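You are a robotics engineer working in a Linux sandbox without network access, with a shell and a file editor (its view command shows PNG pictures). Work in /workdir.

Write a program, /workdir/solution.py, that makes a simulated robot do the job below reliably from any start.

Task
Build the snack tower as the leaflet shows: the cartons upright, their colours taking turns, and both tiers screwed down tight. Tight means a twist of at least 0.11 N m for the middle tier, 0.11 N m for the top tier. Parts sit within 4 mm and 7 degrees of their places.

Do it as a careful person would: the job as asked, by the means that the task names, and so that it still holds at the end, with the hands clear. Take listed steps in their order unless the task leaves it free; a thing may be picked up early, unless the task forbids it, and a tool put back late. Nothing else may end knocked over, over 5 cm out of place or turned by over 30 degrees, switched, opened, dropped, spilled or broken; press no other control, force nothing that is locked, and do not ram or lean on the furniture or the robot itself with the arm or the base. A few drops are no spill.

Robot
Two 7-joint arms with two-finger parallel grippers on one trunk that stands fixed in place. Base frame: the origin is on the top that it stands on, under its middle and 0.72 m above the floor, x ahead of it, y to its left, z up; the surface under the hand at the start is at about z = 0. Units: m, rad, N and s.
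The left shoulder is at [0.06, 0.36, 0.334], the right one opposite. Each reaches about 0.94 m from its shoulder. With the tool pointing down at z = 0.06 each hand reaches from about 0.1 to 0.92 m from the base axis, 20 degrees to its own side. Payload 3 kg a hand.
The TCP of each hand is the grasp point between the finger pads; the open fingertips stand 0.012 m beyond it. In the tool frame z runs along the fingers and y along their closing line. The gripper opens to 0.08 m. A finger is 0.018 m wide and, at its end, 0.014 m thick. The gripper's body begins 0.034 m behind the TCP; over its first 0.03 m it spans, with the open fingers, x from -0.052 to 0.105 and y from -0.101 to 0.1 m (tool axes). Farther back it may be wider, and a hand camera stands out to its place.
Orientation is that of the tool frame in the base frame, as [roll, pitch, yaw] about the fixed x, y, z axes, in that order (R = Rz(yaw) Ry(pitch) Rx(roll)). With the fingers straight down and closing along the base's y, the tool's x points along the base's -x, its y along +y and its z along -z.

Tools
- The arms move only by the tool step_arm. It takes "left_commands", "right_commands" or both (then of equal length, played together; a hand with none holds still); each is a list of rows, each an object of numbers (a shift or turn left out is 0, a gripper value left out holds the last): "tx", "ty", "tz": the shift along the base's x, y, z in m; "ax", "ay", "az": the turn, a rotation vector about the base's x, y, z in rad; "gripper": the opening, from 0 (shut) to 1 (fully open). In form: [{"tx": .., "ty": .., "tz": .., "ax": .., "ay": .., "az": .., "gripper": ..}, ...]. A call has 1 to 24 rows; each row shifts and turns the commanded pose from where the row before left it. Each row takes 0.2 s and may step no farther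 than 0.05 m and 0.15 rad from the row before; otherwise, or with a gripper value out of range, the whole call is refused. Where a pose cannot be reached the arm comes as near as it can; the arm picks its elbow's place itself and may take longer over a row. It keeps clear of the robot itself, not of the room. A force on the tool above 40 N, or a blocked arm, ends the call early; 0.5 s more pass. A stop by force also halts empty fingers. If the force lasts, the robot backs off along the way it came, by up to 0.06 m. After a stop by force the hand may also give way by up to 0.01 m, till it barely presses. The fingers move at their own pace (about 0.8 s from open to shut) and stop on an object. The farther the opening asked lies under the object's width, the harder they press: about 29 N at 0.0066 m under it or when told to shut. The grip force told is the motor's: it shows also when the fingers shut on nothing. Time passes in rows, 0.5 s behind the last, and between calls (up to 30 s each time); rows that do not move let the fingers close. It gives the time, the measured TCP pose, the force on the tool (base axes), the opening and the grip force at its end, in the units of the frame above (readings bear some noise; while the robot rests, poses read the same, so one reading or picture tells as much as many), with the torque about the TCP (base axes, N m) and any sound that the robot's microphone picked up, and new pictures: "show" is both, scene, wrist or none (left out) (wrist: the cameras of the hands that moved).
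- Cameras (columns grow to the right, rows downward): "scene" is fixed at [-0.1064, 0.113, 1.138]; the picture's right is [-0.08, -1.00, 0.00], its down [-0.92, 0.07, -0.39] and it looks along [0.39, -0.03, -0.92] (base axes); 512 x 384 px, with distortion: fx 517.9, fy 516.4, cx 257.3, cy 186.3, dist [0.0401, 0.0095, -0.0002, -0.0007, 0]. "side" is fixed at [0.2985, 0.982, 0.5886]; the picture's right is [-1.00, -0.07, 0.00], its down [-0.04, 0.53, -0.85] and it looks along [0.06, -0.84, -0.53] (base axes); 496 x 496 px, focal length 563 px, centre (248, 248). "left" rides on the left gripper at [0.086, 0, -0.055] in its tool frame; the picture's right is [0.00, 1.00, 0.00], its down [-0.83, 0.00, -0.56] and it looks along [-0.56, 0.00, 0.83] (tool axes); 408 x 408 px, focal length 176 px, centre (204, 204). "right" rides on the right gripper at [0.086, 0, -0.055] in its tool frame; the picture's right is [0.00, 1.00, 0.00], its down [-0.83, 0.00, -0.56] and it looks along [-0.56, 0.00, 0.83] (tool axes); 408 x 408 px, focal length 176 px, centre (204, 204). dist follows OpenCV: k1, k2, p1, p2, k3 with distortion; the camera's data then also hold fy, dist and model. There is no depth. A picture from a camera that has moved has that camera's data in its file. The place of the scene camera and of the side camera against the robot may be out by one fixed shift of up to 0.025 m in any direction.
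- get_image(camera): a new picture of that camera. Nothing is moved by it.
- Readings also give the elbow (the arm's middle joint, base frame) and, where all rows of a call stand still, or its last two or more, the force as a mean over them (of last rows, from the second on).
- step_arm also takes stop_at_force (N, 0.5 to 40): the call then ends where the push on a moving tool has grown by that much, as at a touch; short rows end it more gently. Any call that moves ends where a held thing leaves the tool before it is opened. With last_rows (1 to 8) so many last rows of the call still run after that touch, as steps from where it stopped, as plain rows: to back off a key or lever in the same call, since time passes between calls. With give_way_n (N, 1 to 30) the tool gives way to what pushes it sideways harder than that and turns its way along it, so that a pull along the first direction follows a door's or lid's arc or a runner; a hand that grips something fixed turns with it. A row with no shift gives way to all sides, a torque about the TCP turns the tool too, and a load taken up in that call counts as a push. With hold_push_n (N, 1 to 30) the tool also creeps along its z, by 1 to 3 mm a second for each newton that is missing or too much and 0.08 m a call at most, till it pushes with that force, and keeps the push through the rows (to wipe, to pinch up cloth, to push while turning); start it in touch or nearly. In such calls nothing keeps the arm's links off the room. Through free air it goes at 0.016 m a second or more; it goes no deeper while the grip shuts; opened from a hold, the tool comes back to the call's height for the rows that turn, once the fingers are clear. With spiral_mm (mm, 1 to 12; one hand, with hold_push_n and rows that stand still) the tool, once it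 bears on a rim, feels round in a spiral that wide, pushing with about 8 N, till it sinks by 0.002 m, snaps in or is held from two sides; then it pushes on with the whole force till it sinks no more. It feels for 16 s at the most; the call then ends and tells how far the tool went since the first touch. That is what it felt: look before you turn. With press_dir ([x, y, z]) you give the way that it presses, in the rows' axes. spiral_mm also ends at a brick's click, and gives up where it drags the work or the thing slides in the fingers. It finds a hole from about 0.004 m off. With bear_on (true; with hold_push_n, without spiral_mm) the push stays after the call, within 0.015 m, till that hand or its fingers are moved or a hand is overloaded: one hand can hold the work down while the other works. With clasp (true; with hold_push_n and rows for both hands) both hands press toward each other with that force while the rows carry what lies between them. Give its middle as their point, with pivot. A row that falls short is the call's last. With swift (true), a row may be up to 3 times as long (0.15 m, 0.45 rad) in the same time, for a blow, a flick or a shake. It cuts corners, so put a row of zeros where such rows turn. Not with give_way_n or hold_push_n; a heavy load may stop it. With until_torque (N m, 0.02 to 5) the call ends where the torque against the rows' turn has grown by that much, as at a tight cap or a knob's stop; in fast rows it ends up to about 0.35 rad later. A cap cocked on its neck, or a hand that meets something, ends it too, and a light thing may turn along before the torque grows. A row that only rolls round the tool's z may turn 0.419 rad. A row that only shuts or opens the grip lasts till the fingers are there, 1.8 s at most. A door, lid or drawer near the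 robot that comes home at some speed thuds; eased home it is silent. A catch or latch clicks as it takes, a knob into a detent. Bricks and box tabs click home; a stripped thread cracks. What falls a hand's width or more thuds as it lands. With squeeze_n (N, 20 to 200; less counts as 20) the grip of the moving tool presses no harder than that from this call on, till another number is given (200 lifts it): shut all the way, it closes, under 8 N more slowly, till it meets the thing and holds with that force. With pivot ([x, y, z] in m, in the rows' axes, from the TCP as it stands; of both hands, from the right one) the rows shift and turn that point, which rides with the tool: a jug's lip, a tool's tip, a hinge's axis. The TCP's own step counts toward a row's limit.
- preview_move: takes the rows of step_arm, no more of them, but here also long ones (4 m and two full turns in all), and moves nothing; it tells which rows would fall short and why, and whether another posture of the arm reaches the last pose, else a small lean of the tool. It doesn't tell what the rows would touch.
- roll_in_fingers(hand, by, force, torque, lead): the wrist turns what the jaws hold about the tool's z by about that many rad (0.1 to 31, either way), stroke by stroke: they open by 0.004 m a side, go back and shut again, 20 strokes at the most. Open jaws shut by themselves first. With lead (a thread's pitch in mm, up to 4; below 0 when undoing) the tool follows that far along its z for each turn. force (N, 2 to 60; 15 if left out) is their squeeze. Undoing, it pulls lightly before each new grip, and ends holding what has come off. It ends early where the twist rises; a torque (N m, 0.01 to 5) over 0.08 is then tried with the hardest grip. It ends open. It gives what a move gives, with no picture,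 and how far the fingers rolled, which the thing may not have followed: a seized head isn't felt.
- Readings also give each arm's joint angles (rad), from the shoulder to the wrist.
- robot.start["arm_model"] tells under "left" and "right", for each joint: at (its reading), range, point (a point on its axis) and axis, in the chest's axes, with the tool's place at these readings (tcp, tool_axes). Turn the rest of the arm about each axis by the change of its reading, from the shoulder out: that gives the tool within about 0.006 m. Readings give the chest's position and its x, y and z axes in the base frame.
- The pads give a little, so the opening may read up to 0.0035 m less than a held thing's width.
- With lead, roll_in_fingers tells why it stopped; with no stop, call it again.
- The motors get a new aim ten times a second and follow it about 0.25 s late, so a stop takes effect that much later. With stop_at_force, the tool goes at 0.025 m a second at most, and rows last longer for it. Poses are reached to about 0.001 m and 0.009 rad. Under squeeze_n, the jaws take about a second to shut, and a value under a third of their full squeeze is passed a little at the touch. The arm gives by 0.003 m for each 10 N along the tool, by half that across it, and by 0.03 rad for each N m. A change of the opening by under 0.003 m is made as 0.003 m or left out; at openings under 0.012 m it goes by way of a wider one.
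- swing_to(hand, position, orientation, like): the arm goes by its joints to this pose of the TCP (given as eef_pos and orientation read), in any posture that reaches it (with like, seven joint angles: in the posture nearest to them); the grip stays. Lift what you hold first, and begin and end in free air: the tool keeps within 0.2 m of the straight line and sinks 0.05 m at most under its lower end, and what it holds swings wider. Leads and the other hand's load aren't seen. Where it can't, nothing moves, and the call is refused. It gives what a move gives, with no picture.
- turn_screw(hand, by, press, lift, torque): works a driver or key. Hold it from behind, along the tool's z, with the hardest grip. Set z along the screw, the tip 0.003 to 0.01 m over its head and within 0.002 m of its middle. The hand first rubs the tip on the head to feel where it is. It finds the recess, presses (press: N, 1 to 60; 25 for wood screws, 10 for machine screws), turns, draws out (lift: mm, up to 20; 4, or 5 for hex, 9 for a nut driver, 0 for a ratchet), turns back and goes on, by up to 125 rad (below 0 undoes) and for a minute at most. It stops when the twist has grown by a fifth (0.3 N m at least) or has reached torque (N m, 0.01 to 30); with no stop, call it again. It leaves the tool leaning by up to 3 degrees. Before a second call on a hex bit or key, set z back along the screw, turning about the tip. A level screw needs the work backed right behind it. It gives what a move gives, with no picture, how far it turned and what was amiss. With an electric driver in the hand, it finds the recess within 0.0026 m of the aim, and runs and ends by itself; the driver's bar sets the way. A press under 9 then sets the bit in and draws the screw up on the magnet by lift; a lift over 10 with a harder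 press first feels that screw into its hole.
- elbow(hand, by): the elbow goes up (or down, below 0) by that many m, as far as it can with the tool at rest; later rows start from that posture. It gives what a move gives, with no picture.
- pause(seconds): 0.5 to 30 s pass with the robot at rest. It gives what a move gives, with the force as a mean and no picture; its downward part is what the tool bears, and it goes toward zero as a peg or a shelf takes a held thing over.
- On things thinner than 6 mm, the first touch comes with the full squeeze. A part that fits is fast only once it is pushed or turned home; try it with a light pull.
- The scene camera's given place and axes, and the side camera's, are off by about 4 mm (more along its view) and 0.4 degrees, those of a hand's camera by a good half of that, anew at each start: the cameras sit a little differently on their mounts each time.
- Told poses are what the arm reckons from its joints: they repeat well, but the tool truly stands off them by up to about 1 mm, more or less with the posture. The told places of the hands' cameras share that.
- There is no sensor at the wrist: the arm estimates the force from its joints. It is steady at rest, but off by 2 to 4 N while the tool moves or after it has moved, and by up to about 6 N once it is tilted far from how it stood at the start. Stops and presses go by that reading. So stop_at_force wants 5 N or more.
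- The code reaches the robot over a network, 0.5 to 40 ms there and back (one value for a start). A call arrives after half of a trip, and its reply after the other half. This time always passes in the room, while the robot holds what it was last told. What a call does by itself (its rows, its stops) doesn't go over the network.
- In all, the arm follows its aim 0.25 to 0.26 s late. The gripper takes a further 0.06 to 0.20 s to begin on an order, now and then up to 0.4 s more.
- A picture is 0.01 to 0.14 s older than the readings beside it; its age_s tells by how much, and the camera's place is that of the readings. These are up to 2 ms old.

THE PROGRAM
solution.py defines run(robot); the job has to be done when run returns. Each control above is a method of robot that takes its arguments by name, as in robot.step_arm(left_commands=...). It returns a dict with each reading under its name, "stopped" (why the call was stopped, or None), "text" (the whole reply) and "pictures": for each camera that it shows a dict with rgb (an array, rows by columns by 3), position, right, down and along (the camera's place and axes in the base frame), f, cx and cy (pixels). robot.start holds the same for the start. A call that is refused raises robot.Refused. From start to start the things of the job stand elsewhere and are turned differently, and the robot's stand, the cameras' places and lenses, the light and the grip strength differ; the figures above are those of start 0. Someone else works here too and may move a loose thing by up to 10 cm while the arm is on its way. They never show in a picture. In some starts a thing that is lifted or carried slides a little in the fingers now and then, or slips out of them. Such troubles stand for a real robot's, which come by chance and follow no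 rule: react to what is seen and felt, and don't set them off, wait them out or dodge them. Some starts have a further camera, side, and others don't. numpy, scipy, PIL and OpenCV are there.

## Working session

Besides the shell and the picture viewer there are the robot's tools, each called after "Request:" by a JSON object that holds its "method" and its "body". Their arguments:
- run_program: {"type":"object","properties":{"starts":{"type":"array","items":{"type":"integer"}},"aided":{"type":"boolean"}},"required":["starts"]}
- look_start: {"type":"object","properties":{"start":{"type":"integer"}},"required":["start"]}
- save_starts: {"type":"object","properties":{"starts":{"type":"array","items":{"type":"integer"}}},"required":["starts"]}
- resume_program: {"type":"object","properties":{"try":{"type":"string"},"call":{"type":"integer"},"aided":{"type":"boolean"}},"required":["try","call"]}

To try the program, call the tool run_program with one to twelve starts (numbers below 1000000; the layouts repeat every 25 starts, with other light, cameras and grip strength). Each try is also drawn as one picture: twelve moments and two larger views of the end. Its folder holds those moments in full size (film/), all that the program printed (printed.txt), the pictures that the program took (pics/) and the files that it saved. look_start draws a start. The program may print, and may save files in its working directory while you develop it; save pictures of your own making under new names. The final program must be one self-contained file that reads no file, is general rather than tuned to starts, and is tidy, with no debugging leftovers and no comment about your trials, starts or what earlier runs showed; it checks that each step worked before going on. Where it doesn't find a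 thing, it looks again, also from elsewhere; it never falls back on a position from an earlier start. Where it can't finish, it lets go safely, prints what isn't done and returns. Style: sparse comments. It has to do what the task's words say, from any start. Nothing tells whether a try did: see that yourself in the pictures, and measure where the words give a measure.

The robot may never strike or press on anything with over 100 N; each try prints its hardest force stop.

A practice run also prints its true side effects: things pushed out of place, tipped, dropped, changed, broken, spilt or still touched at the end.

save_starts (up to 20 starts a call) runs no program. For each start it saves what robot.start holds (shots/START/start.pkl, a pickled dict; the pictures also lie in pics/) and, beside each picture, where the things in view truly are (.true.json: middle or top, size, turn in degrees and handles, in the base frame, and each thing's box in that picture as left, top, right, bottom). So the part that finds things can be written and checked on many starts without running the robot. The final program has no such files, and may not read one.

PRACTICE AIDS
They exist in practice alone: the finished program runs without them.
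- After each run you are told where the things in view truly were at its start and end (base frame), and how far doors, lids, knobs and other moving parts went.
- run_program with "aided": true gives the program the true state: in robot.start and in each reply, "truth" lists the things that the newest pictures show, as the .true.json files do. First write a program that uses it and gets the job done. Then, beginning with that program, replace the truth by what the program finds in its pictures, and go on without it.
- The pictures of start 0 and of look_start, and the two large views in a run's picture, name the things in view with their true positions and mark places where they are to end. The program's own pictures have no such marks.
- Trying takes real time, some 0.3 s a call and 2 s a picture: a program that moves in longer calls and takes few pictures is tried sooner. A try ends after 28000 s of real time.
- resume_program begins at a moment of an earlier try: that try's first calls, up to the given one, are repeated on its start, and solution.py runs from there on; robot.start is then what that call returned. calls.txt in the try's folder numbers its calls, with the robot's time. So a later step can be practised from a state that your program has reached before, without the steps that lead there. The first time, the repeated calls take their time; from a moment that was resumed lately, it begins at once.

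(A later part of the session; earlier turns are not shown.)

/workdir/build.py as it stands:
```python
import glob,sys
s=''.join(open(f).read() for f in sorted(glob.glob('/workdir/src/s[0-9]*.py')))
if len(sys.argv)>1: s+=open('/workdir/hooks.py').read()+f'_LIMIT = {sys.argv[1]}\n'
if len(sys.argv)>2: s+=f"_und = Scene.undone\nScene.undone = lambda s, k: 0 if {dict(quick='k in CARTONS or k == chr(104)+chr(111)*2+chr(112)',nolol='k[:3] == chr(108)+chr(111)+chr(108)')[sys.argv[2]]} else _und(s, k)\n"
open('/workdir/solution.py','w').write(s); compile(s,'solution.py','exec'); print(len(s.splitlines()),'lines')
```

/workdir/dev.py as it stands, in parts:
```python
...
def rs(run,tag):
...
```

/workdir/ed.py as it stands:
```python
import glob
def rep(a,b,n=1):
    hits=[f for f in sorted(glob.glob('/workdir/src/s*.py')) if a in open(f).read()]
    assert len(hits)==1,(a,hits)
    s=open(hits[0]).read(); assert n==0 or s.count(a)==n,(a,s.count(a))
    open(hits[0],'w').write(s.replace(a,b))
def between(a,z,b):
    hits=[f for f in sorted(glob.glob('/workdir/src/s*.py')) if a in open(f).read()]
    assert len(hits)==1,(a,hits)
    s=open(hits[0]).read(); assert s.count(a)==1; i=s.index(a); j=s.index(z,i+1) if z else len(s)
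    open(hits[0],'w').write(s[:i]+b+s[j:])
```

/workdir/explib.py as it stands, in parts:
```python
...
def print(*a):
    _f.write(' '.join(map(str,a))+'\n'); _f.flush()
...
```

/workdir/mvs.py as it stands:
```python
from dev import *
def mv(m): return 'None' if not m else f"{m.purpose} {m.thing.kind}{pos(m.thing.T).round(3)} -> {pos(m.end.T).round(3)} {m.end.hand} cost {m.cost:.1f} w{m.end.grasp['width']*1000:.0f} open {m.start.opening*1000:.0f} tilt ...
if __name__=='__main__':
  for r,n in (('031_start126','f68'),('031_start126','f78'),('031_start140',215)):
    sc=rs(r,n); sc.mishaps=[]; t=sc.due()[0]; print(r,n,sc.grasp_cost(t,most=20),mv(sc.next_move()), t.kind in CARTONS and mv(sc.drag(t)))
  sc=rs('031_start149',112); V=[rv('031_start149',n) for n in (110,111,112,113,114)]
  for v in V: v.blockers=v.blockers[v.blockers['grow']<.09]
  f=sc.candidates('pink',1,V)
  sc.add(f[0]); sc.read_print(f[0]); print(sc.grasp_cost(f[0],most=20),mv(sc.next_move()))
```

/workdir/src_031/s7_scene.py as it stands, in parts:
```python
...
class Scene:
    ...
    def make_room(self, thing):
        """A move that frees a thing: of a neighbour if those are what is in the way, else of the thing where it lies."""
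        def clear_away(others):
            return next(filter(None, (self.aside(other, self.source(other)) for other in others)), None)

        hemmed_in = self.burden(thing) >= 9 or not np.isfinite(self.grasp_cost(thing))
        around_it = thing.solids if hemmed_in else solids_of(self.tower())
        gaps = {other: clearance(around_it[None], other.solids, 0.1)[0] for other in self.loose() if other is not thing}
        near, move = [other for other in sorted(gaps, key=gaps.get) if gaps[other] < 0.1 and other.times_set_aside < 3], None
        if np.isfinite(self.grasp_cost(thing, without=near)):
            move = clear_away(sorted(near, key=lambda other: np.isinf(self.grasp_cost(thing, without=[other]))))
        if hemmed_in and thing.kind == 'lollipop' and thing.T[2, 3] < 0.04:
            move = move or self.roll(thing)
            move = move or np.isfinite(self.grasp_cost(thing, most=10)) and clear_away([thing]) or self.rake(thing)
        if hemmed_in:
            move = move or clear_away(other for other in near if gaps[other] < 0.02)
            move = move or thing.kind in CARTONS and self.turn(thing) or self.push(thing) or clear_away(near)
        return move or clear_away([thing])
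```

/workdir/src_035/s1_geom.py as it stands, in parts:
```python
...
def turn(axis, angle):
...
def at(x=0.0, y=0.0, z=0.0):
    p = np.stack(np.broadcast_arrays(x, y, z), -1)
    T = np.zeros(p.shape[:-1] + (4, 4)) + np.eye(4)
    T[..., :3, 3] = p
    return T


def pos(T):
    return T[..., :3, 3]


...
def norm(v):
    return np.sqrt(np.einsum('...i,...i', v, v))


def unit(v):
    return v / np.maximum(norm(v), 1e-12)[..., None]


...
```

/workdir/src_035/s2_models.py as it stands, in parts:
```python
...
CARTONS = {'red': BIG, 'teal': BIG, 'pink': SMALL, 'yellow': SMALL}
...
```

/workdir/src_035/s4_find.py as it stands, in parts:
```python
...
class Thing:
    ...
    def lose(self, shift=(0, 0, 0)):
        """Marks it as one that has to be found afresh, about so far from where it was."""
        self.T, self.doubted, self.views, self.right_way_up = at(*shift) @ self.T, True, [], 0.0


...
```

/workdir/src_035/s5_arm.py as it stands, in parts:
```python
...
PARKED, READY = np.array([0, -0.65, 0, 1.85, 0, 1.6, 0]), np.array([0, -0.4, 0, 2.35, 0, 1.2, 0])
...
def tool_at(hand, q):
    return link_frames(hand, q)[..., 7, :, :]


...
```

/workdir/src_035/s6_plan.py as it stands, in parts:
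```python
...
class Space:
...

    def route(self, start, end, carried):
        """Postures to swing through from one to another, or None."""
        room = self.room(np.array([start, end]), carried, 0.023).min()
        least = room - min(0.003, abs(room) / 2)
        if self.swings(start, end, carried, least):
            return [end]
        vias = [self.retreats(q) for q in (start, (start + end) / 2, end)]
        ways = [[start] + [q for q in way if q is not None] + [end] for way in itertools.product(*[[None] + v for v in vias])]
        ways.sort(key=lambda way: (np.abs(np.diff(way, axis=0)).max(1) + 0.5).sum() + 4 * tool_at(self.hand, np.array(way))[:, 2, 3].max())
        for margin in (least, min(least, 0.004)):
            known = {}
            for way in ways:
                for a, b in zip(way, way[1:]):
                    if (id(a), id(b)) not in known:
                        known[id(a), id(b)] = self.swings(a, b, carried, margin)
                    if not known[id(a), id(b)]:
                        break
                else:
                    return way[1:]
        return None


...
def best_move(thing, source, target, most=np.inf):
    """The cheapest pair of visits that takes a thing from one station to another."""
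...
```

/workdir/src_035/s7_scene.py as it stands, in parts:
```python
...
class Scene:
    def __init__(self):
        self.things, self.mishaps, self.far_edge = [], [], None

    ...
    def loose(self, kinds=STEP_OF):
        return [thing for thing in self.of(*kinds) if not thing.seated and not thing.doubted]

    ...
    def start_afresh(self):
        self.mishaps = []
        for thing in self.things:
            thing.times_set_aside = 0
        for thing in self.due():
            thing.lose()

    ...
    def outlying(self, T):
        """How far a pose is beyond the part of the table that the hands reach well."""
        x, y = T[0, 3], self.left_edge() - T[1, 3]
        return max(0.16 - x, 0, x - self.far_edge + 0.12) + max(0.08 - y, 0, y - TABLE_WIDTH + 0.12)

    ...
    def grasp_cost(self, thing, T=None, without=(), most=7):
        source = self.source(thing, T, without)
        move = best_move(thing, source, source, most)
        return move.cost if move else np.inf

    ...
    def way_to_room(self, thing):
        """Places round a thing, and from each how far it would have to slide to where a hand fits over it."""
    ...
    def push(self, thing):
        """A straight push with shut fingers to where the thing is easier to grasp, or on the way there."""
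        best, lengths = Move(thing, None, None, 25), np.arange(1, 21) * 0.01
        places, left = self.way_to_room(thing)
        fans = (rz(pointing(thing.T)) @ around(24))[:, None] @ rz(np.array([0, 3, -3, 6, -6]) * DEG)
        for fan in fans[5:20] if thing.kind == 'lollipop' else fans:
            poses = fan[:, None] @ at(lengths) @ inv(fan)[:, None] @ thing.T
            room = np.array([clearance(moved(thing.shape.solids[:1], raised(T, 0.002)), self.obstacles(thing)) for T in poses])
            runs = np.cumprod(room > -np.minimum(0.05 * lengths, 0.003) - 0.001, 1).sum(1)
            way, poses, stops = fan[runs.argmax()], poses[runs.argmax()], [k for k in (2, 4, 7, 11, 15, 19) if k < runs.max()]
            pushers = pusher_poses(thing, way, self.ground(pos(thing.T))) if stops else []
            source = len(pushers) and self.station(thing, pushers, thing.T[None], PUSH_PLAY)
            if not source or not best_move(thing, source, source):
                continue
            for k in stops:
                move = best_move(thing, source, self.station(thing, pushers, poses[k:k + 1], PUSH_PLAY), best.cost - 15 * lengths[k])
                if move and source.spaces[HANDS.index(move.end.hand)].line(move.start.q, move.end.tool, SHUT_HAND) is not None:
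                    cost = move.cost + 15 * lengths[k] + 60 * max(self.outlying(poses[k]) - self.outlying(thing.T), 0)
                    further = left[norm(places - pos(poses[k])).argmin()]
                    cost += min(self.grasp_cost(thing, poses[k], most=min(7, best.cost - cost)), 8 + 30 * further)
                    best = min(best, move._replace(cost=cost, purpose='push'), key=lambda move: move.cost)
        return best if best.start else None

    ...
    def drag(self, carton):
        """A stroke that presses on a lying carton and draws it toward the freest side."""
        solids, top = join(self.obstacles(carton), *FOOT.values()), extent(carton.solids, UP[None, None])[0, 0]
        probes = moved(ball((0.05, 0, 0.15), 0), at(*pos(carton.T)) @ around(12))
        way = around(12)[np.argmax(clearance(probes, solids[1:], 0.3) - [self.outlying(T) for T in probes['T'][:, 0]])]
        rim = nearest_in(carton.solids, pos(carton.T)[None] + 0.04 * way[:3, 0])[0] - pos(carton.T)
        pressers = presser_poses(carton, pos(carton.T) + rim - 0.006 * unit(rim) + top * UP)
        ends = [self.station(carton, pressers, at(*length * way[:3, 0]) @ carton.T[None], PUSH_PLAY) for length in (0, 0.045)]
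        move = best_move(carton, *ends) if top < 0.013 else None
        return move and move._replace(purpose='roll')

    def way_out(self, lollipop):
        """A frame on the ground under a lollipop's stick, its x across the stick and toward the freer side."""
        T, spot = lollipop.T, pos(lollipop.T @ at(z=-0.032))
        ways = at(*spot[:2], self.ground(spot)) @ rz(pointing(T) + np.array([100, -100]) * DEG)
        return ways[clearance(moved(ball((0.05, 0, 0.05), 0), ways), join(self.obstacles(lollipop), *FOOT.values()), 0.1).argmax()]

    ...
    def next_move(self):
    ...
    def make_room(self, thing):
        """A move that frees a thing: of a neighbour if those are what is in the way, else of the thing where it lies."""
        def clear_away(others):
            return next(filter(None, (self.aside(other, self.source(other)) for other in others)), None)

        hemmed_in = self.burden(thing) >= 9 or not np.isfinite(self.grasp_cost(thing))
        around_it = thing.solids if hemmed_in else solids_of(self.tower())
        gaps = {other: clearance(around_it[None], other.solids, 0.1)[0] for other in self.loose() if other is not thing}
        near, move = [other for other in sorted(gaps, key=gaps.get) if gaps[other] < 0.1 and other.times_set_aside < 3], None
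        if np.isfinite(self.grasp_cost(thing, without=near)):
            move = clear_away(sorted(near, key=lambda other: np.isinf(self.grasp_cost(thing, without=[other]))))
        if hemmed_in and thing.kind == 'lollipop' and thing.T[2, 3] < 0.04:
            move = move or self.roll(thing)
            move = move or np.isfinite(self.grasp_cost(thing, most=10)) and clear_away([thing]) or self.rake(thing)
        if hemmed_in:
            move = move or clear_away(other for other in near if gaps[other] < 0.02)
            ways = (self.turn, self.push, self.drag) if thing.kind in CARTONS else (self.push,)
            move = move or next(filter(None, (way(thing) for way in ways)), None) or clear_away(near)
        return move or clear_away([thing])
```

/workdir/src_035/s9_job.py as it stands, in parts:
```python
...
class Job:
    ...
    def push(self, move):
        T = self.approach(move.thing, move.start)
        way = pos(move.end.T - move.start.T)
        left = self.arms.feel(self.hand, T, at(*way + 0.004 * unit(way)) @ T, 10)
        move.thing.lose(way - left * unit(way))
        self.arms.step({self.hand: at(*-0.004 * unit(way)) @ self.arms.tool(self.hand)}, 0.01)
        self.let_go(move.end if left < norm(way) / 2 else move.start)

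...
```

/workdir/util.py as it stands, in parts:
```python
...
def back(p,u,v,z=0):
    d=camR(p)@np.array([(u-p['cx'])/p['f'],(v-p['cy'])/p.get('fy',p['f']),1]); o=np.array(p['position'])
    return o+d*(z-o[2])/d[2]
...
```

```bash
cd /workdir && export OMP_NUM_THREADS=1 && cat > t3.py <<'E'
from ed import *
rep("self.things, self.mishaps, self.far_edge = [], [], None", "self.things, self.mishaps, self.dead_ends, self.far_edge = [], [], [], None")
rep("""                    further = left[norm(places - pos(poses[k])).argmin()]
""","""                    cost += sum(1.5 * np.exp(-(norm(pos(poses[k] - T)) / 0.04) ** 2) for T in self.dead_ends)
                    further = left[norm(places - pos(poses[k])).argmin()]
""")
rep("""            ways = (self.turn, self.push, self.drag) if thing.kind in CARTONS else (self.push,)
            move = move or next(filter(None, (way(thing) for way in ways)), None) or clear_away(near)
""","""            move = move or (self.turn(thing) or self.slide(thing) if thing.kind in CARTONS else self.push(thing)) or clear_away(near)
""")
rep("""    def way_out(self, lollipop):""","""    def slide(self, carton):
        \"\"\"A push, or a drag where the push would take the carton farther out of the hands' way.\"\"\"
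        push = self.push(carton)
        return push if push and self.outlying(push.end.T) <= self.outlying(carton.T) else self.drag(carton) or push

    def way_out(self, lollipop):""")
rep("""        move.thing.lose(way - left * unit(way))
""","""        self.scene.dead_ends.append(move.start.T)
        move.thing.lose(way - left * unit(way))
""")
rep("""        self.mishaps = []
        for thing in self.things:""","""        self.mishaps, self.dead_ends = [], []
        for thing in self.things:""")
rep("""        ways.sort(key=lambda way: (np.abs(np.diff(way, axis=0)).max(1) + 0.5).sum() + 4 * tool_at(self.hand, np.array(way))[:, 2, 3].max())
""","""        ways.sort(key=lambda way: self.effort(np.array(way)))
""")
rep("""    def route(self, start, end, carried):
        \"\"\"Postures""","""    def effort(self, way):
        \"\"\"Short ways are best, with the hand low and the elbow not far back.\"\"\"
        length, height = (np.abs(np.diff(way, axis=0)).max(1) + 0.5).sum(), tool_at(self.hand, way)[:, 2, 3].max()
        return length + 4 * height + 10 * np.maximum(PARKED[1] - way[:, 1], 0).sum()

    def route(self, start, end, carried):
        \"\"\"Postures""")
E
python t3.py && python build.py 5400 && cat ma.sh && sed -n 1,200p mock.py | cut -c1-220
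```

```text
2692 lines
#!/bin/bash
# ma.sh seed layouts...
export OMP_NUM_THREADS=1; cd /workdir; s=$1; shift
echo "$@" | tr ' ' '\n' | xargs -P2 -I{} sh -c "timeout 560 python mock.py {} $s | tail -1 | sed \"s/'HIT \(base\|middle\|top\|parts board\)',\? \?//g; s/'//g\""
for l in "$@"; do echo -n "$l: "; grep -h 'SETBACK\|CRASH' runs/m$l/out.txt | cut -c8-40 | sort | uniq -c | tr -s ' \n' ' '; echo; done
"""mock.py layout [trouble seed]: kinematic stand-in for the simulator; log in runs/m<layout>/out.txt"""
import glob, sys, os, pickle, time
S=int(sys.argv[1]); SEED=int(sys.argv[2]) if len(sys.argv)>2 else 0
d=f'/workdir/runs/m{S}'; os.system(f'rm -rf {d}; mkdir -p {d}'); os.chdir(d)
exec(''.join(open(f).read() for f in sorted(glob.glob('/workdir/src/s[0-9]*.py')))+open('/workdir/hooks.py').read()+'_LIMIT=500\n')
RGB=dict(red=(160,45,45),teal=(30,120,115),pink=(205,105,160),yellow=(205,170,40),purple=(105,55,150),orange=(200,75,35),brown=(55,42,35),beige=(165,158,145),white=(215,215,215),wood=(165,125,85),paper=(205,203,195),plai
class Mock:
    class Refused(Exception): pass
    def __init__(s):
        s.w=Scene(); s.w.things=[Thing(k,T) for k,T in pickle.load(open(f'/workdir/worlds/{S}.pkl','rb'))]
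        st=pickle.load(open(f'/workdir/shots/{S%25}/start.pkl','rb')); s.q={h:np.array(st[h+'_joint angles']) for h in HANDS}; s.wd={h:.08 for h in HANDS}
        s.held=None; s.t=0; s.rng=np.random.default_rng(SEED); s.notes=[]; s.start=s.reply(); s.moves=1
        for t in s.w.things: t.turned=0
    def note(s,m):
        _log('MOCK',m)
        if m not in s.notes: s.notes.append(m)
    def reply(s,stopped=None):
        s.t+=1; r=dict(time_s=s.t,stopped=stopped,text='',truth=[dict(name=t.kind,centre=_centre(t),tilt=round(lean(t.T)/DEG)) for t in s.w.things])
        for h in HANDS:
            T=tool_at(h,s.q[h]); r.update({h+'_eef_pos':pos(T).tolist(),h+'_orientation':Rotation.from_matrix(axes(T)).as_euler('xyz').tolist(),h+'_ft_force':[0,0,0],h+'_torque':[0,0,s.tq if hasattr(s,'tq') else 0],h+'_w
        return r
    def get_image(s,camera):
        T=tool_at(camera,s.q[camera]); C=T@MOUNT; eye=pos(C); v,u=np.mgrid[:408,:408]; D=np.stack([(u-203.5)/176,(v-203.5)/176,0*u+1.],-1)@axes(C).T
        Z=np.where(D[...,2]<0,-(eye[2]+.0005)/np.minimum(D[...,2],-1e-6),9.); im=np.zeros((408,408,3))+RGB['table']; im[Z>1.2]=(170,172,168)
        for kind,sol in [(t.kind,t.solids) for t in s.w.things]+[('hand',moved(hand_solids(s.wd[camera])[:7],T))]:
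            for k in range(len(sol)):
                o=sol[k]; c=apply(inv(C)@o['T'],np.stack(mesh(*[[-1,1]]*3),1)*(o['half']+o['grow']))
                if c[:,2].max()<.005: continue
                px=c[:,:2]/np.maximum(c[:,2:],.002)*176+204; a=np.clip(px.min(0)-1,0,408).astype(int); b=np.clip(px.max(0)+2,0,408).astype(int); sl=slice(a[1],b[1]),slice(a[0],b[0]); d=D[sl].reshape(-1,3)
                if not len(d): continue
                en,lv=[x[:,0] for x in ray_spans(eye,d,sol[k:k+1])]; hit=(en<lv)&(en>0)&(en<Z[sl].ravel()+.003*(o['half'][2]<.0002 and o['round']))
                p=apply(inv(o['T']),eye+d[hit]*en[hit,None]); n=np.eye(3)[(np.abs(p)-o['half']).argmax(1)]*np.sign(p) if o['half'].any() else unit(p)
                if o['round']: n=np.where((np.abs(p[:,2])>o['half'][2]-1e-6)[:,None],UP*np.sign(p[:,2:]),unit(p*(1,1,0)))
                col=np.zeros((len(p),3))+RGB['gold' if kind=='base' and k<2 else o['paint'] or {'lollipop':'orange','hand':'white'}.get(kind,'beige')]
                if kind in CARTONS: col[(np.abs(n[:,1])>.5)&(np.hypot(p[:,0],p[:,2]+.185*CARTONS[kind][2])<.3*CARTONS[kind][0])]=(215,205,185)
                m=hit.reshape(Z[sl].shape); Z[sl][m]=en[hit]; im[sl][m]=col*(.75+.25*n@axes(o['T']).T@(.3,.2,.93))[:,None]
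        im=cv2.GaussianBlur(im,None,.8)+s.rng.normal(0,1.5,im.shape)
        return dict(pictures={camera:dict(rgb=im.clip(0,255).astype(np.uint8),position=eye,right=C[:3,0],down=C[:3,1],along=C[:3,2],f=176,cx=204,cy=204)})
    def goto(s,h,q,pushing=False):
        was=tool_at(h,s.q[h]); s.q[h]=q; T=tool_at(h,q)
        if s.held and s.hh==h: s.held.T=T@s.hold
        A=join(arm_solids(h,q[None],hand_solids(s.wd[h]))[0][8:],*([s.held.solids] if s.held and not s.held.seated and not pushing else []))
        for t in s.w.things:
            if s.held and t is not s.held and t.kind==s.held.kind=='lollipop' and not t.seated and pushing and clearance(s.held.solids[None],t.solids)[0]<.002: t.T=at(*pos(T-was)*(1,1,0))@t.T
            if t is not s.held and (c:=clearance(A[None],t.solids,.001)[0])<0:
                if pushing and s.wd[h]==0 and t in s.w.loose():
                    if t.kind=='lollipop' and pushing!=10:
                        if pushing==20: e=at(*pos(t.T@at(z=-STICK))); t.T=e@rz(cross(t.T[:3,2],pos(T-was))[2]/2/STICK)@inv(e)@t.T; t.T[2,3]=s.w.ground(pos(t.T))+HEAD
                    else: t.T=at(*pos(T-was)*(1,1,0))@t.T
                elif c<-.0025: s.note(f'HIT {t.kind}')
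    def drop(s):
        t,s.held=s.held,None; step=STEP_OF[t.kind]
        if t.seated: return
        for seat in (s.w.carrier(t.kind).T@step.seats):
            e=inv(seat)@t.T
            if norm(pos(e)[:2])<.004 and -.004<e[2,3]<step.release+.004: t.seated=True; t.T=raised(seat@rz(heading(e)),.0045*(t.kind in TIERS)); return
        if t.kind=='lollipop': t.T=at(*pos(t.T))@rz(np.arctan2(t.T[1,2],t.T[0,2]))@ry(82*DEG)
        low=t.solids[:1]; gap=low['T'][0,2,3]-extent(low,UP[None,None])[0,0]-s.w.ground(pos(t.T)[None])[0]
        if gap>.02:
            s.note('FELL '+t.kind)
            for r in np.arange(0,.2,.002):
                p=pos(t.T)*(1,1,0)+rz(s.rng.uniform(0,7))[:3,0]*r; T=at(*p)@at(z=s.w.ground(p[None])[0])@rz(s.rng.uniform(0,7))
                T=T@at(z=CARTONS[t.kind][1]/2)@rx(np.pi/2) if t.kind in CARTONS else T@at(z=HEAD)@ry(82*DEG) if t.kind=='lollipop' else T
                if clearance(moved(t.shape.solids,raised(T,.003))[None],s.w.solids(t))[0]>.001: break
            t.T=T
        else: t.T=raised(t.T,-gap)
    def trouble(s,h):
        if not SEED: return
        if s.held and not s.held.seated and s.rng.random()<.04:
            s.hold=at(s.rng.normal(0,.002),0,s.rng.uniform(0,.004))@ry(s.rng.normal(0,.12)*(1,.4)[s.held.kind not in CARTONS])@s.hold; s.held.T=tool_at(h,s.q[h])@s.hold; s.note('slid '+s.held.kind)
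        if s.held and not s.held.seated and s.rng.random()<.025: s.note('slip '+s.held.kind); s.drop(); s.wd[h]=0; return 'the held thing left the tool'
        if s.moves and s.rng.random()<.015:
            t=min(s.w.loose()+s.w.of('base'),key=lambda t:norm(pos(t.T-tool_at(h,s.q[h])))+9*(t is s.held)); grp=s.w.tower() if t.kind=='base' else [t]
            for _ in range(50):
                M=at(*pos(t.T)+rz(s.rng.uniform(0,7))[:3,0]*s.rng.uniform(.03,.1))@rz(s.rng.normal(0,.2))@at(*-pos(t.T))
                if s.w.ground(pos(M@t.T)[None])==s.w.ground(pos(t.T)[None]) and clearance(moved(solids_of(grp),raised(M,.004))[None],join(s.w.solids(*grp),moved(hand_solids(.08),tool_at(h,s.q[h]))))[0]>.003:
                    for g in grp: g.T=M@g.T
                    s.moves-=1; s.note('moved '+t.kind); break
    def swing_to(s,hand,position,orientation,like):
        for q in np.linspace(s.q[hand],like,8)[1:]: s.goto(hand,q)
        return s.reply(s.trouble(hand))
    def pause(s,seconds): return s.reply()
    def step_arm(s,left_commands=(),right_commands=(),until_torque=None,swift=False,stop_at_force=None,**k):
        s.tq=0
        for h,rows in (('left',left_commands),('right',right_commands)):
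            if len(rows)>24: raise s.Refused('too many rows')
            for r in rows:
                w=np.array([r.get(n,0) for n in ('tx','ty','tz','ax','ay','az')],float); T=tool_at(h,s.q[h])
                if norm(w[:3])>.05*(1+2*swift) or norm(w[3:])>(.45 if swift else .419 if not w[:5].any() else .15): raise s.Refused('row too long')
                if s.held and s.held.kind in TIERS and until_torque:
                    s.held.seated=True
                    if s.held.turned>18.8 and w[5]<0: s.tq=.5; return s.reply('stopped in row 1: the torque')
                    s.held.turned-=w[5]; w[2]=w[5]*.0015/6.283
                q=s.q[h]
                for aim in [nudged(T,w*f) for f in (.25,.5,.75,1,1,1)]: J,e=jacobian(h,q,aim); q=q+J@np.linalg.solve(J.T@J+1e-6*np.eye(6),e)
                if joint_margin(q)<0: s.note('LIMIT'); return s.reply()
                s.goto(h,q,stop_at_force)
                if 'gripper' in r:
                    if r['gripper']>0.07:
                        if s.held and s.hh==h: s.drop()
                        s.wd[h]=r['gripper']*.08
                    elif not s.held and s.wd[h]>.002:
                        jaw=moved(block((-.007,.007),(-s.wd[h]/2,s.wd[h]/2),(-.002,.012)),T); s.wd[h]=0
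                        for t in s.w.of(*STEP_OF):
                            if clearance(jaw[None],t.solids)[0]<0:
                                t.seated&=t.kind in TIERS; s.held,s.hh,s.hold=t,h,inv(T)@t.T; s.wd[h]={'hoop':.005,'middle':.0298,'top':.039,'lollipop':.0197 if norm(pos(s.hold))<.02 else .003}.get(t.kind) or float(CARTO
                                if t.kind=='lollipop' and (s.wd[h]<.01 or abs(s.hold[1,2])>.6):
                                    d=float(np.clip(-pos(s.hold)@s.hold[:3,2],-1,0))*(s.wd[h]<.01); H=s.hold@at(z=d); z=H[:3,2]; s.hold=nudged(H,np.r_[0,0,0,unit(cross(z,z*(1,0,1)))*abs(np.arcsin(z[1]))])@at(z=-d)
                                if t.kind in CARTONS:
                                    n=max([a*t.T[:3,i] for i in range(3) for a in(1,-1)],key=lambda n:n@T[:3,1]); s.hold=inv(T)@at(*pos(T))@rz(np.arcsin(cross(n,T[:3,1])[2]))@at(*-pos(T))@t.T; s.wd[h]=float(CARTONS[t.kin
                                if t.kind!='hoop': s.hold[1,3]=0
                                t.T=T@s.hold
        return s.reply()
camera_skew=lambda *a: np.eye(4)
R=Mock(); run(R); L=open('out.txt').read()
print(S,SEED,'left:',[t.kind for t in R.w.loose()],'turned',[round(t.turned) for t in R.w.of(*TIERS)],'calls',R.t,'setbacks',L.count('SETBACK'),'aside',L.count('PUT aside'),'push',L.count('MOVE push'),R.notes,f'{time.tim
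```

```bash
cd /workdir && export OMP_NUM_THREADS=1 && cat > t1.py <<'E'
from mvs import *
r='035_start165'
sc=rs(r,63); sc.mishaps=[]
t=sc.loose(['red'])[0]
places,left=sc.way_to_room(t)
for y in np.arange(.1,.6,.02):
    k=norm(places-[.483,y,.011]).argmin(); print(round(y,2),places[k].round(3),left[k].round(3), round(sc.grasp_cost(t,at(0,y-t.T[1,3])@t.T,most=20),1))
for i in range(14):
    m=sc.next_move(); print(mv(m))
    if m.purpose=='push':
        sc.dead_ends.append(m.start.T); t.T=m.end.T.copy(); t.T[1,3]=min(t.T[1,3],.393); sc.mishaps.append((m.start.hand,m.start.tool))
    elif m.purpose=='aside' and m.thing is not t: m.thing.T=m.end.T; m.thing.times_set_aside+=1
    else: break
E
python t1.py; grep -c "MOVE push" runs/0*_start{15,65,140,165}/out.txt
```

```text
0.1 [0.482 0.108 0.012] 0.074 inf
0.12 [0.482 0.118 0.012] 0.064 inf
0.14 [0.482 0.138 0.012] 0.055 inf
0.16 [0.482 0.158 0.012] 0.047 inf
0.18 [0.482 0.178 0.012] 0.051 inf
0.2 [0.482 0.198 0.012] 0.054 inf
0.22 [0.482 0.218 0.012] 0.062 inf
0.24 [0.482 0.238 0.012] 0.074 inf
0.26 [0.482 0.258 0.012] 0.094 inf
0.28 [0.482 0.278 0.012] 0.114 inf
0.3 [0.482 0.298 0.012] 0.134 inf
0.32 [0.482 0.318 0.012] 0.154 inf
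0.34 [0.482 0.338 0.012] 0.174 inf
0.36 [0.482 0.358 0.012] 0.194 inf
0.38 [0.482 0.378 0.012] 0.214 inf
0.4 [0.482 0.393 0.012] 0.229 inf
0.42 [0.482 0.393 0.012] 0.229 inf
0.44 [0.497 0.473 0.012] 0.064 inf
0.46 [0.497 0.473 0.012] 0.064 inf
0.48 [0.497 0.478 0.012] 0.062 inf
0.5 [0.497 0.498 0.012] 0.065 inf
0.52 [0.497 0.518 0.012] 0.065 inf
0.54 [0.497 0.538 0.012] 0.045 1.3
0.56 [0.497 0.558 0.012] 0.025 0.6
0.58 [0.482 0.578 0.012] 0.0 0.4
push red[0.482 0.358 0.012] -> [0.484 0.388 0.012] left cost 16.0 w0 open 0 tilt 0 z 0.0160 q [ 0.1  0.4  0.   2.6 -0.1  0.1  0.1]
roll red[0.484 0.388 0.012] -> [0.445 0.366 0.012] left cost 0.4 w0 open 0 tilt 10 z 0.0378 q [-0.   0.3 -0.   2.6 -0.2  0.4 -0.3]
runs/006_start15/out.txt:0
runs/032_start15/out.txt:0
runs/034_start15/out.txt:0
runs/028_start65/out.txt:2
runs/031_start140/out.txt:6
runs/035_start165/out.txt:28
```

```bash
cd /workdir && export OMP_NUM_THREADS=1 && cat > t3.py <<'E'
from ed import *
between("    def slide(self, carton):","    def way_out(self","")
rep("""            move = move or (self.turn(thing) or self.slide(thing) if thing.kind in CARTONS else self.push(thing)) or clear_away(near)
""","""            move = move or thing.kind in CARTONS and self.turn(thing)
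        if hemmed_in and not move:
            push = self.push(thing)
            if not push or push.cost > 10:
                move = clear_away(near)
            if thing.kind in CARTONS and (not push or self.outlying(push.end.T) > self.outlying(thing.T)):
                move = move or self.drag(thing)
            move = move or push
""")
rep("move = best_move(carton, *ends) if top < 0.013 else None","move = best_move(carton, *ends, 9) if top < 0.013 else None")
E
python t3.py && python t1.py | tail -n +26; sed -i 's/_LIMIT=500/_LIMIT=540/' mock.py; ls worlds | tr '\n' ' '
```

```text
aside pink[0.444 0.478 0.036] -> [0.44  0.588 0.028] left cost 0.2 w17 open 33 tilt 0 z 0.0392 q [-0.2  0.3 -0.   2.7  0.1  0.2  1.6]
push red[0.482 0.358 0.012] -> [0.486 0.238 0.012] left cost 13.0 w0 open 0 tilt 0 z 0.0160 q [-0.1  0.4 -0.   2.6  0.1  0.1 -0.2]
push red[0.486 0.238 0.012] -> [0.487 0.208 0.012] left cost 11.1 w0 open 0 tilt 0 z 0.0160 q [ 0.1  0.4  0.   2.6 -0.   0.1  0.2]
push red[0.487 0.208 0.012] -> [0.493 0.008 0.012] left cost 6.0 w0 open 0 tilt 20 z 0.0259 q [ 0.4  0.5 -0.   2.7  0.3 -0.4 -3. ]
aside red[0.493 0.008 0.012] -> [0.38  0.308 0.052] left cost 3.1 w48 open 54 tilt 10 z 0.0238 q [ 0.1  0.9  0.7  1.9 -0.9  0.9 -3.3]
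0.pkl 1.pkl 10.pkl 11.pkl 12.pkl 13.pkl 14.pkl 15.pkl 16.pkl 17.pkl 18.pkl 19.pkl 2.pkl 20.pkl 21.pkl 22.pkl 23.pkl 24.pkl 28.pkl 3.pkl 32.pkl 36.pkl 37.pkl 4.pkl 41.pkl 49.pkl 5.pkl 53.pkl 54.pkl 55.pkl 56.pkl 57.pkl 59.pkl 6.pkl 61.pkl 65.pkl 66.pkl 7.pkl 71.pkl 75.pkl 76.pkl 8.pkl 9.pkl cam0.pkl cam1.pkl cam10.pkl cam11.pkl cam12.pkl cam13.pkl cam14.pkl cam15.pkl cam16.pkl cam17.pkl cam18.pkl cam19.pkl cam2.pkl cam20.pkl cam21.pkl cam23.pkl cam3.pkl cam4.pkl cam5.pkl cam6.pkl cam7.pkl cam8.pkl cam9.pkl 
```

```bash
cd /workdir && for s in 156 146; do grep -n -B7 "SETBACK it did not go in" runs/035_start$s/out.txt | grep -E "PUT|step|look|SETB" | cut -c1-200; echo; done | head -80
```

```text
559-  look v155 0.1s hold q0.74 (0.1 0.2 0.4|0.4 0.1 0.2) err(-0.5 -0.4 -0.2) tilt 1.0/4; middle q0.63 d(0.3 -0.0 0.0|0.0 0.0 -0.1) err(0.5 -1.5 0.0) tilt 0.0/0;
560-   500 793.0 step r n18 by(-0.3 -0.4 -88.5|-0.9 0.2 0.3) e(0.4 0.1 0.3|0.1 0.2 0.3) F[0.0, 3.9, -1.6] Tz 0.2 z191.5 w37.2 
561-  look v156 0.1s hold q0.82 (0.2 0.1 0.4|0.3 -0.0 0.3) err(-0.4 -0.0 -0.6) tilt 0.3/5; middle q0.60 d(-0.0 0.3 0.0|0.0 0.0 0.1) err(0.5 -1.3 0.0) tilt 0.0/0;
562-   502 794.1 step r n2 by(-0.6 0.2 -9.2|-0.1 -0.3 -0.0) e(-0.2 0.3 0.4|-0.1 -0.2 0.1) F[0.3, 2.9, -0.2] Tz 0.18 z182.7 w37.2 
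563-   503 795.8 step r n9 by(0.2 -0.3 -17.4|0.1 0.2 -0.1) e(0.0 0.2 11.7|0.1 0.2 -0.0) F[0.7, 3.2, -0.1] Tz 0.33 z177.0 w37.2 STOP  row 6 (right hand): the force on the tool changed by as muc
564-  look v157 0.1s hold q0.82 (0.1 0.2 0.3|0.4 0.1 0.3) err(0.0 -0.9 0.2) tilt 0.1/5;
565-   505 796.9 step r n2 by(0.0 0.0 14.1|-0.1 -0.3 -0.0) e(-0.4 -0.1 0.1|-0.1 -0.2 0.0) F[0.6, 2.9, -0.6] Tz 0.25 z191.2 w37.2 
566:SETBACK it did not go in
573-  look v158 0.1s hold q0.78 (0.4 0.1 0.3|0.3 0.3 0.5) err(1.1 -1.4 -0.6) tilt 0.4/5; middle q0.66 d(-0.0 -0.2 0.0|0.0 0.0 -0.1) err(0.5 -1.5 0.0) tilt 0.0/0;
574-   511 808.5 step r n18 by(-0.1 -1.5 -88.2|-0.1 0.4 0.4) e(0.3 -0.4 0.4|0.1 -0.4 -0.0) F[0.7, 1.0, 1.0] Tz 0.03 z191.9 w37.2 
575-  look v159 0.2s hold q0.71 (0.1 -0.0 0.4|0.3 0.7 0.5) err(0.2 -1.5 -0.7) tilt 0.4/5; middle q0.62 d(-0.0 0.0 0.0|0.0 0.0 0.1) err(0.4 -1.5 0.0) tilt 0.0/0;
576-   513 809.6 step r n2 by(-0.4 0.6 -9.2|-0.4 0.2 0.2) e(-0.5 -0.2 -0.1|-0.2 -0.0 -0.2) F[0.5, 1.2, 0.3] Tz 0.03 z182.6 w37.2 
577-   514 811.5 step r n9 by(0.5 0.2 -16.9|0.2 0.0 0.2) e(0.1 0.1 11.5|0.0 0.3 0.1) F[-1.2, 1.6, 3.7] Tz 0.07 z177.2 w37.2 STOP  row 7 (right hand): the force on the tool changed by as muc
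578-  look v160 0.1s hold q0.71 (0.0 0.1 0.4|0.3 0.4 0.3) err(1.0 -2.1 -0.1) tilt 0.3/5;
579-   516 812.6 step r n2 by(-0.2 0.0 14.4|-0.1 -0.3 -0.2) e(0.1 -0.1 -0.4|-0.0 0.2 0.2) F[0.8, 0.3, 1.3] Tz -0.05 z191.2 w37.2 
580:SETBACK it did not go in
586-  look v161 0.1s hold q0.86 (0.5 0.0 0.4|-0.0 0.4 0.2) err(-0.1 -1.0 0.0) tilt 0.5/5; middle q0.67 d(-0.3 0.1 0.0|0.0 0.0 0.0) err(0.2 -1.4 0.0) tilt 0.0/0;
587-   522 824.7 step r n18 by(-1.1 -1.4 -88.7|-0.5 -0.1 -0.4) e(-1.0 -1.1 0.8|0.0 -0.1 0.2) F[-0.3, 3.0, 0.6] Tz 0.23 z192.2 w37.2 
588-  look v162 0.2s hold q0.85 (0.6 -0.1 0.3|0.0 0.3 0.4) err(0.3 -0.5 -0.0) tilt 0.2/5; middle q0.66 d(-0.1 0.2 0.0|0.0 0.0 0.0) err(0.1 -1.3 0.0) tilt 0.0/0;
589-   524 825.9 step r n2 by(0.5 1.2 -9.8|-0.1 -0.1 0.0) e(0.7 0.6 0.5|0.1 0.1 -0.1) F[-0.7, 2.6, -0.4] Tz 0.25 z182.9 w37.2 
590-   525 827.6 step r n9 by(-0.7 -0.6 -17.5|-0.1 -0.1 0.1) e(0.0 -0.1 11.9|-0.1 -0.4 -0.1) F[1.4, 1.5, 1.1] Tz 0.23 z177.3 w37.2 STOP  row 6 (right hand): the force on the tool changed by as muc
591-  look v163 0.1s hold q0.86 (0.4 -0.1 0.4|-0.0 0.5 0.5) err(-0.2 -0.5 -0.2) tilt 0.5/6;
592-   527 828.7 step r n2 by(0.1 0.2 14.4|0.1 0.3 0.0) e(-0.5 -0.4 0.1|0.0 0.1 0.1) F[0.8, 3.0, 0.3] Tz 0.17 z191.8 w37.2 
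593:SETBACK it did not go in
600-  look v164 0.1s hold q0.82 (0.7 0.1 0.2|0.1 0.3 0.2) err(0.9 -0.9 -0.9) tilt 0.5/5; middle q0.65 d(0.3 0.0 0.0|0.0 0.0 -0.1) err(0.4 -1.2 0.0) tilt 0.0/0;
601-   533 841.0 step r n18 by(1.6 -0.1 -88.8|0.4 0.2 0.2) e(0.2 -0.6 1.1|-0.2 -0.0 0.1) F[-0.2, 1.7, 1.3] Tz -0.05 z192.8 w37.2 
602-  look v165 0.2s hold q0.75 (0.6 -0.2 0.3|0.0 0.6 0.3) err(0.5 -1.7 -0.6) tilt 0.2/5; middle q0.63 d(0.0 -0.2 0.0|0.0 0.0 0.1) err(0.5 -1.4 0.0) tilt 0.0/0;
603-   535 842.2 step r n2 by(-0.2 0.7 -10.2|-0.1 -0.1 0.0) e(-0.3 0.5 -0.5|0.1 0.1 -0.0) F[0.3, 1.6, 0.1] Tz 0.04 z182.1 w37.2 
604-   536 843.9 step r n8 by(0.3 -0.5 -16.5|-0.1 -0.1 0.0) e(0.4 0.5 11.7|0.0 -0.2 -0.1) F[-1.0, 2.5, 3.3] Tz 0.0 z177.3 w37.2 STOP  row 6 (right hand): the force on the tool changed by as muc
605-  look v166 0.1s hold q0.78 (0.6 0.1 0.3|0.0 0.4 0.2) err(-0.0 -1.7 -0.1) tilt 0.5/5;
606-   538 844.9 step r n2 by(-0.3 -0.3 14.4|0.0 0.3 0.0) e(0.2 -0.7 0.0|-0.2 0.3 0.1) F[1.0, 0.1, 0.7] Tz 0.02 z191.7 w37.2 
607:SETBACK it did not go in
613-  look v167 0.1s hold q0.81 (0.5 -0.0 0.4|0.1 0.4 0.1) err(-0.5 -0.2 -0.5) tilt 0.8/5; middle q0.68 d(-0.2 -0.2 0.0|0.0 0.0 -0.2) err(0.3 -1.6 0.0) tilt 0.0/0;
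614-   544 857.0 step r n18 by(-2.1 -1.1 -89.2|-0.7 0.3 -0.3) e(0.5 -0.2 -0.8|0.3 -0.0 0.1) F[2.5, 1.5, 0.9] Tz 0.38 z190.8 w37.2 
615-  look v168 0.1s hold q0.84 (0.5 -0.0 0.4|0.0 0.5 0.2) err(-0.1 -0.7 -0.7) tilt 0.2/5; middle q0.66 d(0.0 0.1 0.0|0.0 0.0 0.0) err(0.3 -1.6 0.0) tilt 0.0/0;
616-   546 858.0 step r n2 by(-0.4 0.3 -8.1|-0.1 0.1 0.1) e(-0.1 -0.1 0.4|-0.3 0.0 -0.2) F[0.7, 2.3, 1.3] Tz 0.22 z183.1 w37.2 
617-   547 859.9 step r n9 by(0.1 0.1 -17.4|0.3 -0.0 0.2) e(-0.3 -0.5 11.6|0.0 0.2 -0.2) F[0.5, 1.5, 2.3] Tz 0.24 z177.3 w37.2 STOP  row 6 (right hand): the force on the tool changed by as muc
618-  look v169 0.1s hold q0.85 (0.5 -0.0 0.4|-0.0 0.5 0.2) err(-0.6 -0.7 0.1) tilt 0.2/5;
619-   549 860.9 step r n2 by(-0.1 0.3 14.1|-0.1 -0.2 0.1) e(0.2 -0.1 -0.4|0.1 0.2 0.0) F[-0.7, 3.5, -1.1] Tz 0.25 z191.0 w37.2 
620:SETBACK it did not go in

320-  look v93 0.2s hold q0.65 (0.5 0.1 0.5|-0.1 -0.5 -0.3) err(0.4 0.4 0.6) tilt 0.5/0; base q0.73 d(-0.0 -0.3 0.0|0.0 0.0 -0.0) err(0.5 -0.5 0.0) tilt 0.0/0;
321-   296 464.8 step l n18 by(0.3 0.0 -89.4|0.2 0.5 -0.0) e(0.0 0.1 -1.5|-0.3 0.1 -0.1) F[-0.3, -0.6, 1.0] Tz -0.08 z196.1 w28.8 
322-  look v94 0.2s hold q0.69 (0.5 0.3 0.5|0.1 -0.5 -0.1) err(0.7 -0.1 0.7) tilt 0.5/0; base q0.74 d(-0.1 0.1 0.0|0.0 0.0 -0.1) err(0.4 -0.4 0.0) tilt 0.0/0;
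323-   298 466.1 step l n3 by(-0.3 -0.4 -12.0|0.5 -0.1 0.0) e(-1.0 -0.2 0.6|0.2 -0.0 -0.0) F[1.2, -0.6, 0.3] Tz -0.1 z184.7 w28.8 
324-   299 467.9 step l n7 by(1.0 0.2 -13.1|-0.2 0.0 0.0) e(0.6 0.3 5.7|0.3 -0.1 -0.0) F[1.2, 0.3, -1.4] Tz -0.05 z177.3 w28.8 STOP  row 7 (left hand): the force on the tool changed by as much
325-  look v95 0.1s hold q0.69 (0.3 0.3 0.6|0.1 -0.2 -0.3) err(0.2 -0.4 0.8) tilt 0.4/1;
326-   301 469.2 step l n3 by(-0.6 0.0 20.3|-0.2 0.1 0.0) e(0.4 -0.1 0.4|-0.2 0.3 -0.0) F[2.0, 0.2, -1.9] Tz -0.1 z198.0 w28.8 
327:SETBACK it did not go in
462-  look v124 0.2s hold q0.73 (-0.8 0.1 0.6|0.1 -0.2 -0.2) err(0.9 1.2 -0.4) tilt 0.4/0; middle q0.58 d(-0.1 -0.2 0.0|0.0 0.0 -0.0) err(-0.1 -0.4 0.0) tilt 0.0/0;
463-   425 679.2 step l n18 by(-0.6 1.0 -89.4|-0.4 0.2 -0.1) e(0.7 0.7 -0.4|0.3 -0.2 0.1) F[0.6, 1.2, 1.8] Tz 0.09 z173.1 w37.4 
464-  look v125 0.1s hold q0.72 (-0.8 0.2 0.6|0.0 -0.1 -0.1) err(0.9 1.0 -0.6) tilt 0.4/0; middle q0.58 d(0.0 0.0 0.0|0.0 0.0 0.0) err(-0.1 -0.4 0.0) tilt 0.0/0;
465-   427 680.2 step l n2 by(-0.6 -0.7 -8.2|-0.4 0.1 -0.1) e(0.1 0.6 -0.1|-0.3 0.2 0.2) F[-0.1, 0.5, 2.1] Tz 0.09 z164.8 w37.4 
466-   428 681.8 step l n9 by(-0.1 -0.6 -16.9|0.3 -0.2 -0.2) e(-0.6 -0.8 12.5|-0.1 -0.0 -0.1) F[0.8, 1.5, 2.4] Tz 0.04 z160.4 w37.4 STOP  row 5 (left hand): the force on the tool changed by as much
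467-  look v126 0.1s hold q0.72 (-0.8 0.1 0.5|0.1 -0.1 -0.1) err(0.3 0.5 0.1) tilt 0.2/0;
468-   430 683.0 step l n2 by(1.0 0.7 13.1|0.1 0.1 0.2) e(0.2 0.1 0.1|0.2 0.2 -0.3) F[0.3, 1.5, -1.6] Tz 0.04 z173.6 w37.4 
469:SETBACK it did not go in
498-  look v134 0.1s hold q0.61 (1.0 0.1 0.4|0.1 -1.6 -0.0) ; middle q0.57 d(0.3 0.6 0.0|0.0 0.0 0.2) err(0.3 0.1 0.0) tilt 0.0/0;
499-   456 723.5 step r n18 by(1.2 1.5 -89.1|-1.5 1.6 -0.2) e(0.2 0.0 0.8|-0.2 -0.1 0.1) F[-0.1, 0.2, -1.5] Tz -0.1 z236.6 w41.0 
500-  look v135 0.1s hold q0.62 (1.0 0.0 0.5|0.1 -1.4 -0.0) ; middle q0.59 d(-0.2 -0.2 0.0|0.0 0.0 -0.1) err(0.1 -0.1 0.0) tilt 0.0/0;
501-   458 724.8 step r n3 by(-0.5 -0.1 -14.0|0.3 0.0 -0.0) e(0.3 -0.0 -0.2|0.3 -0.2 0.0) F[-0.8, -0.7, -1.1] Tz -0.23 z222.4 w41.0 
502-   459 726.8 step r n7 by(-0.3 0.0 -12.3|-0.3 0.2 -0.0) e(0.3 -0.2 4.1|0.1 0.2 0.0) F[-1.9, -1.3, -0.9] Tz -0.24 z214.2 w41.0 STOP  row 7 (right hand): the force on the tool changed by as muc
503-  look v136 0.1s hold q0.63 (0.9 0.0 0.5|0.0 -1.4 -0.1) ;
504-   461 728.0 step r n3 by(-0.2 -0.3 21.9|-0.1 -0.2 -0.0) e(0.0 0.4 0.5|-0.3 0.1 0.0) F[-0.7, -0.2, -4.0] Tz -0.34 z236.6 w41.0 
505:SETBACK it did not go in
```

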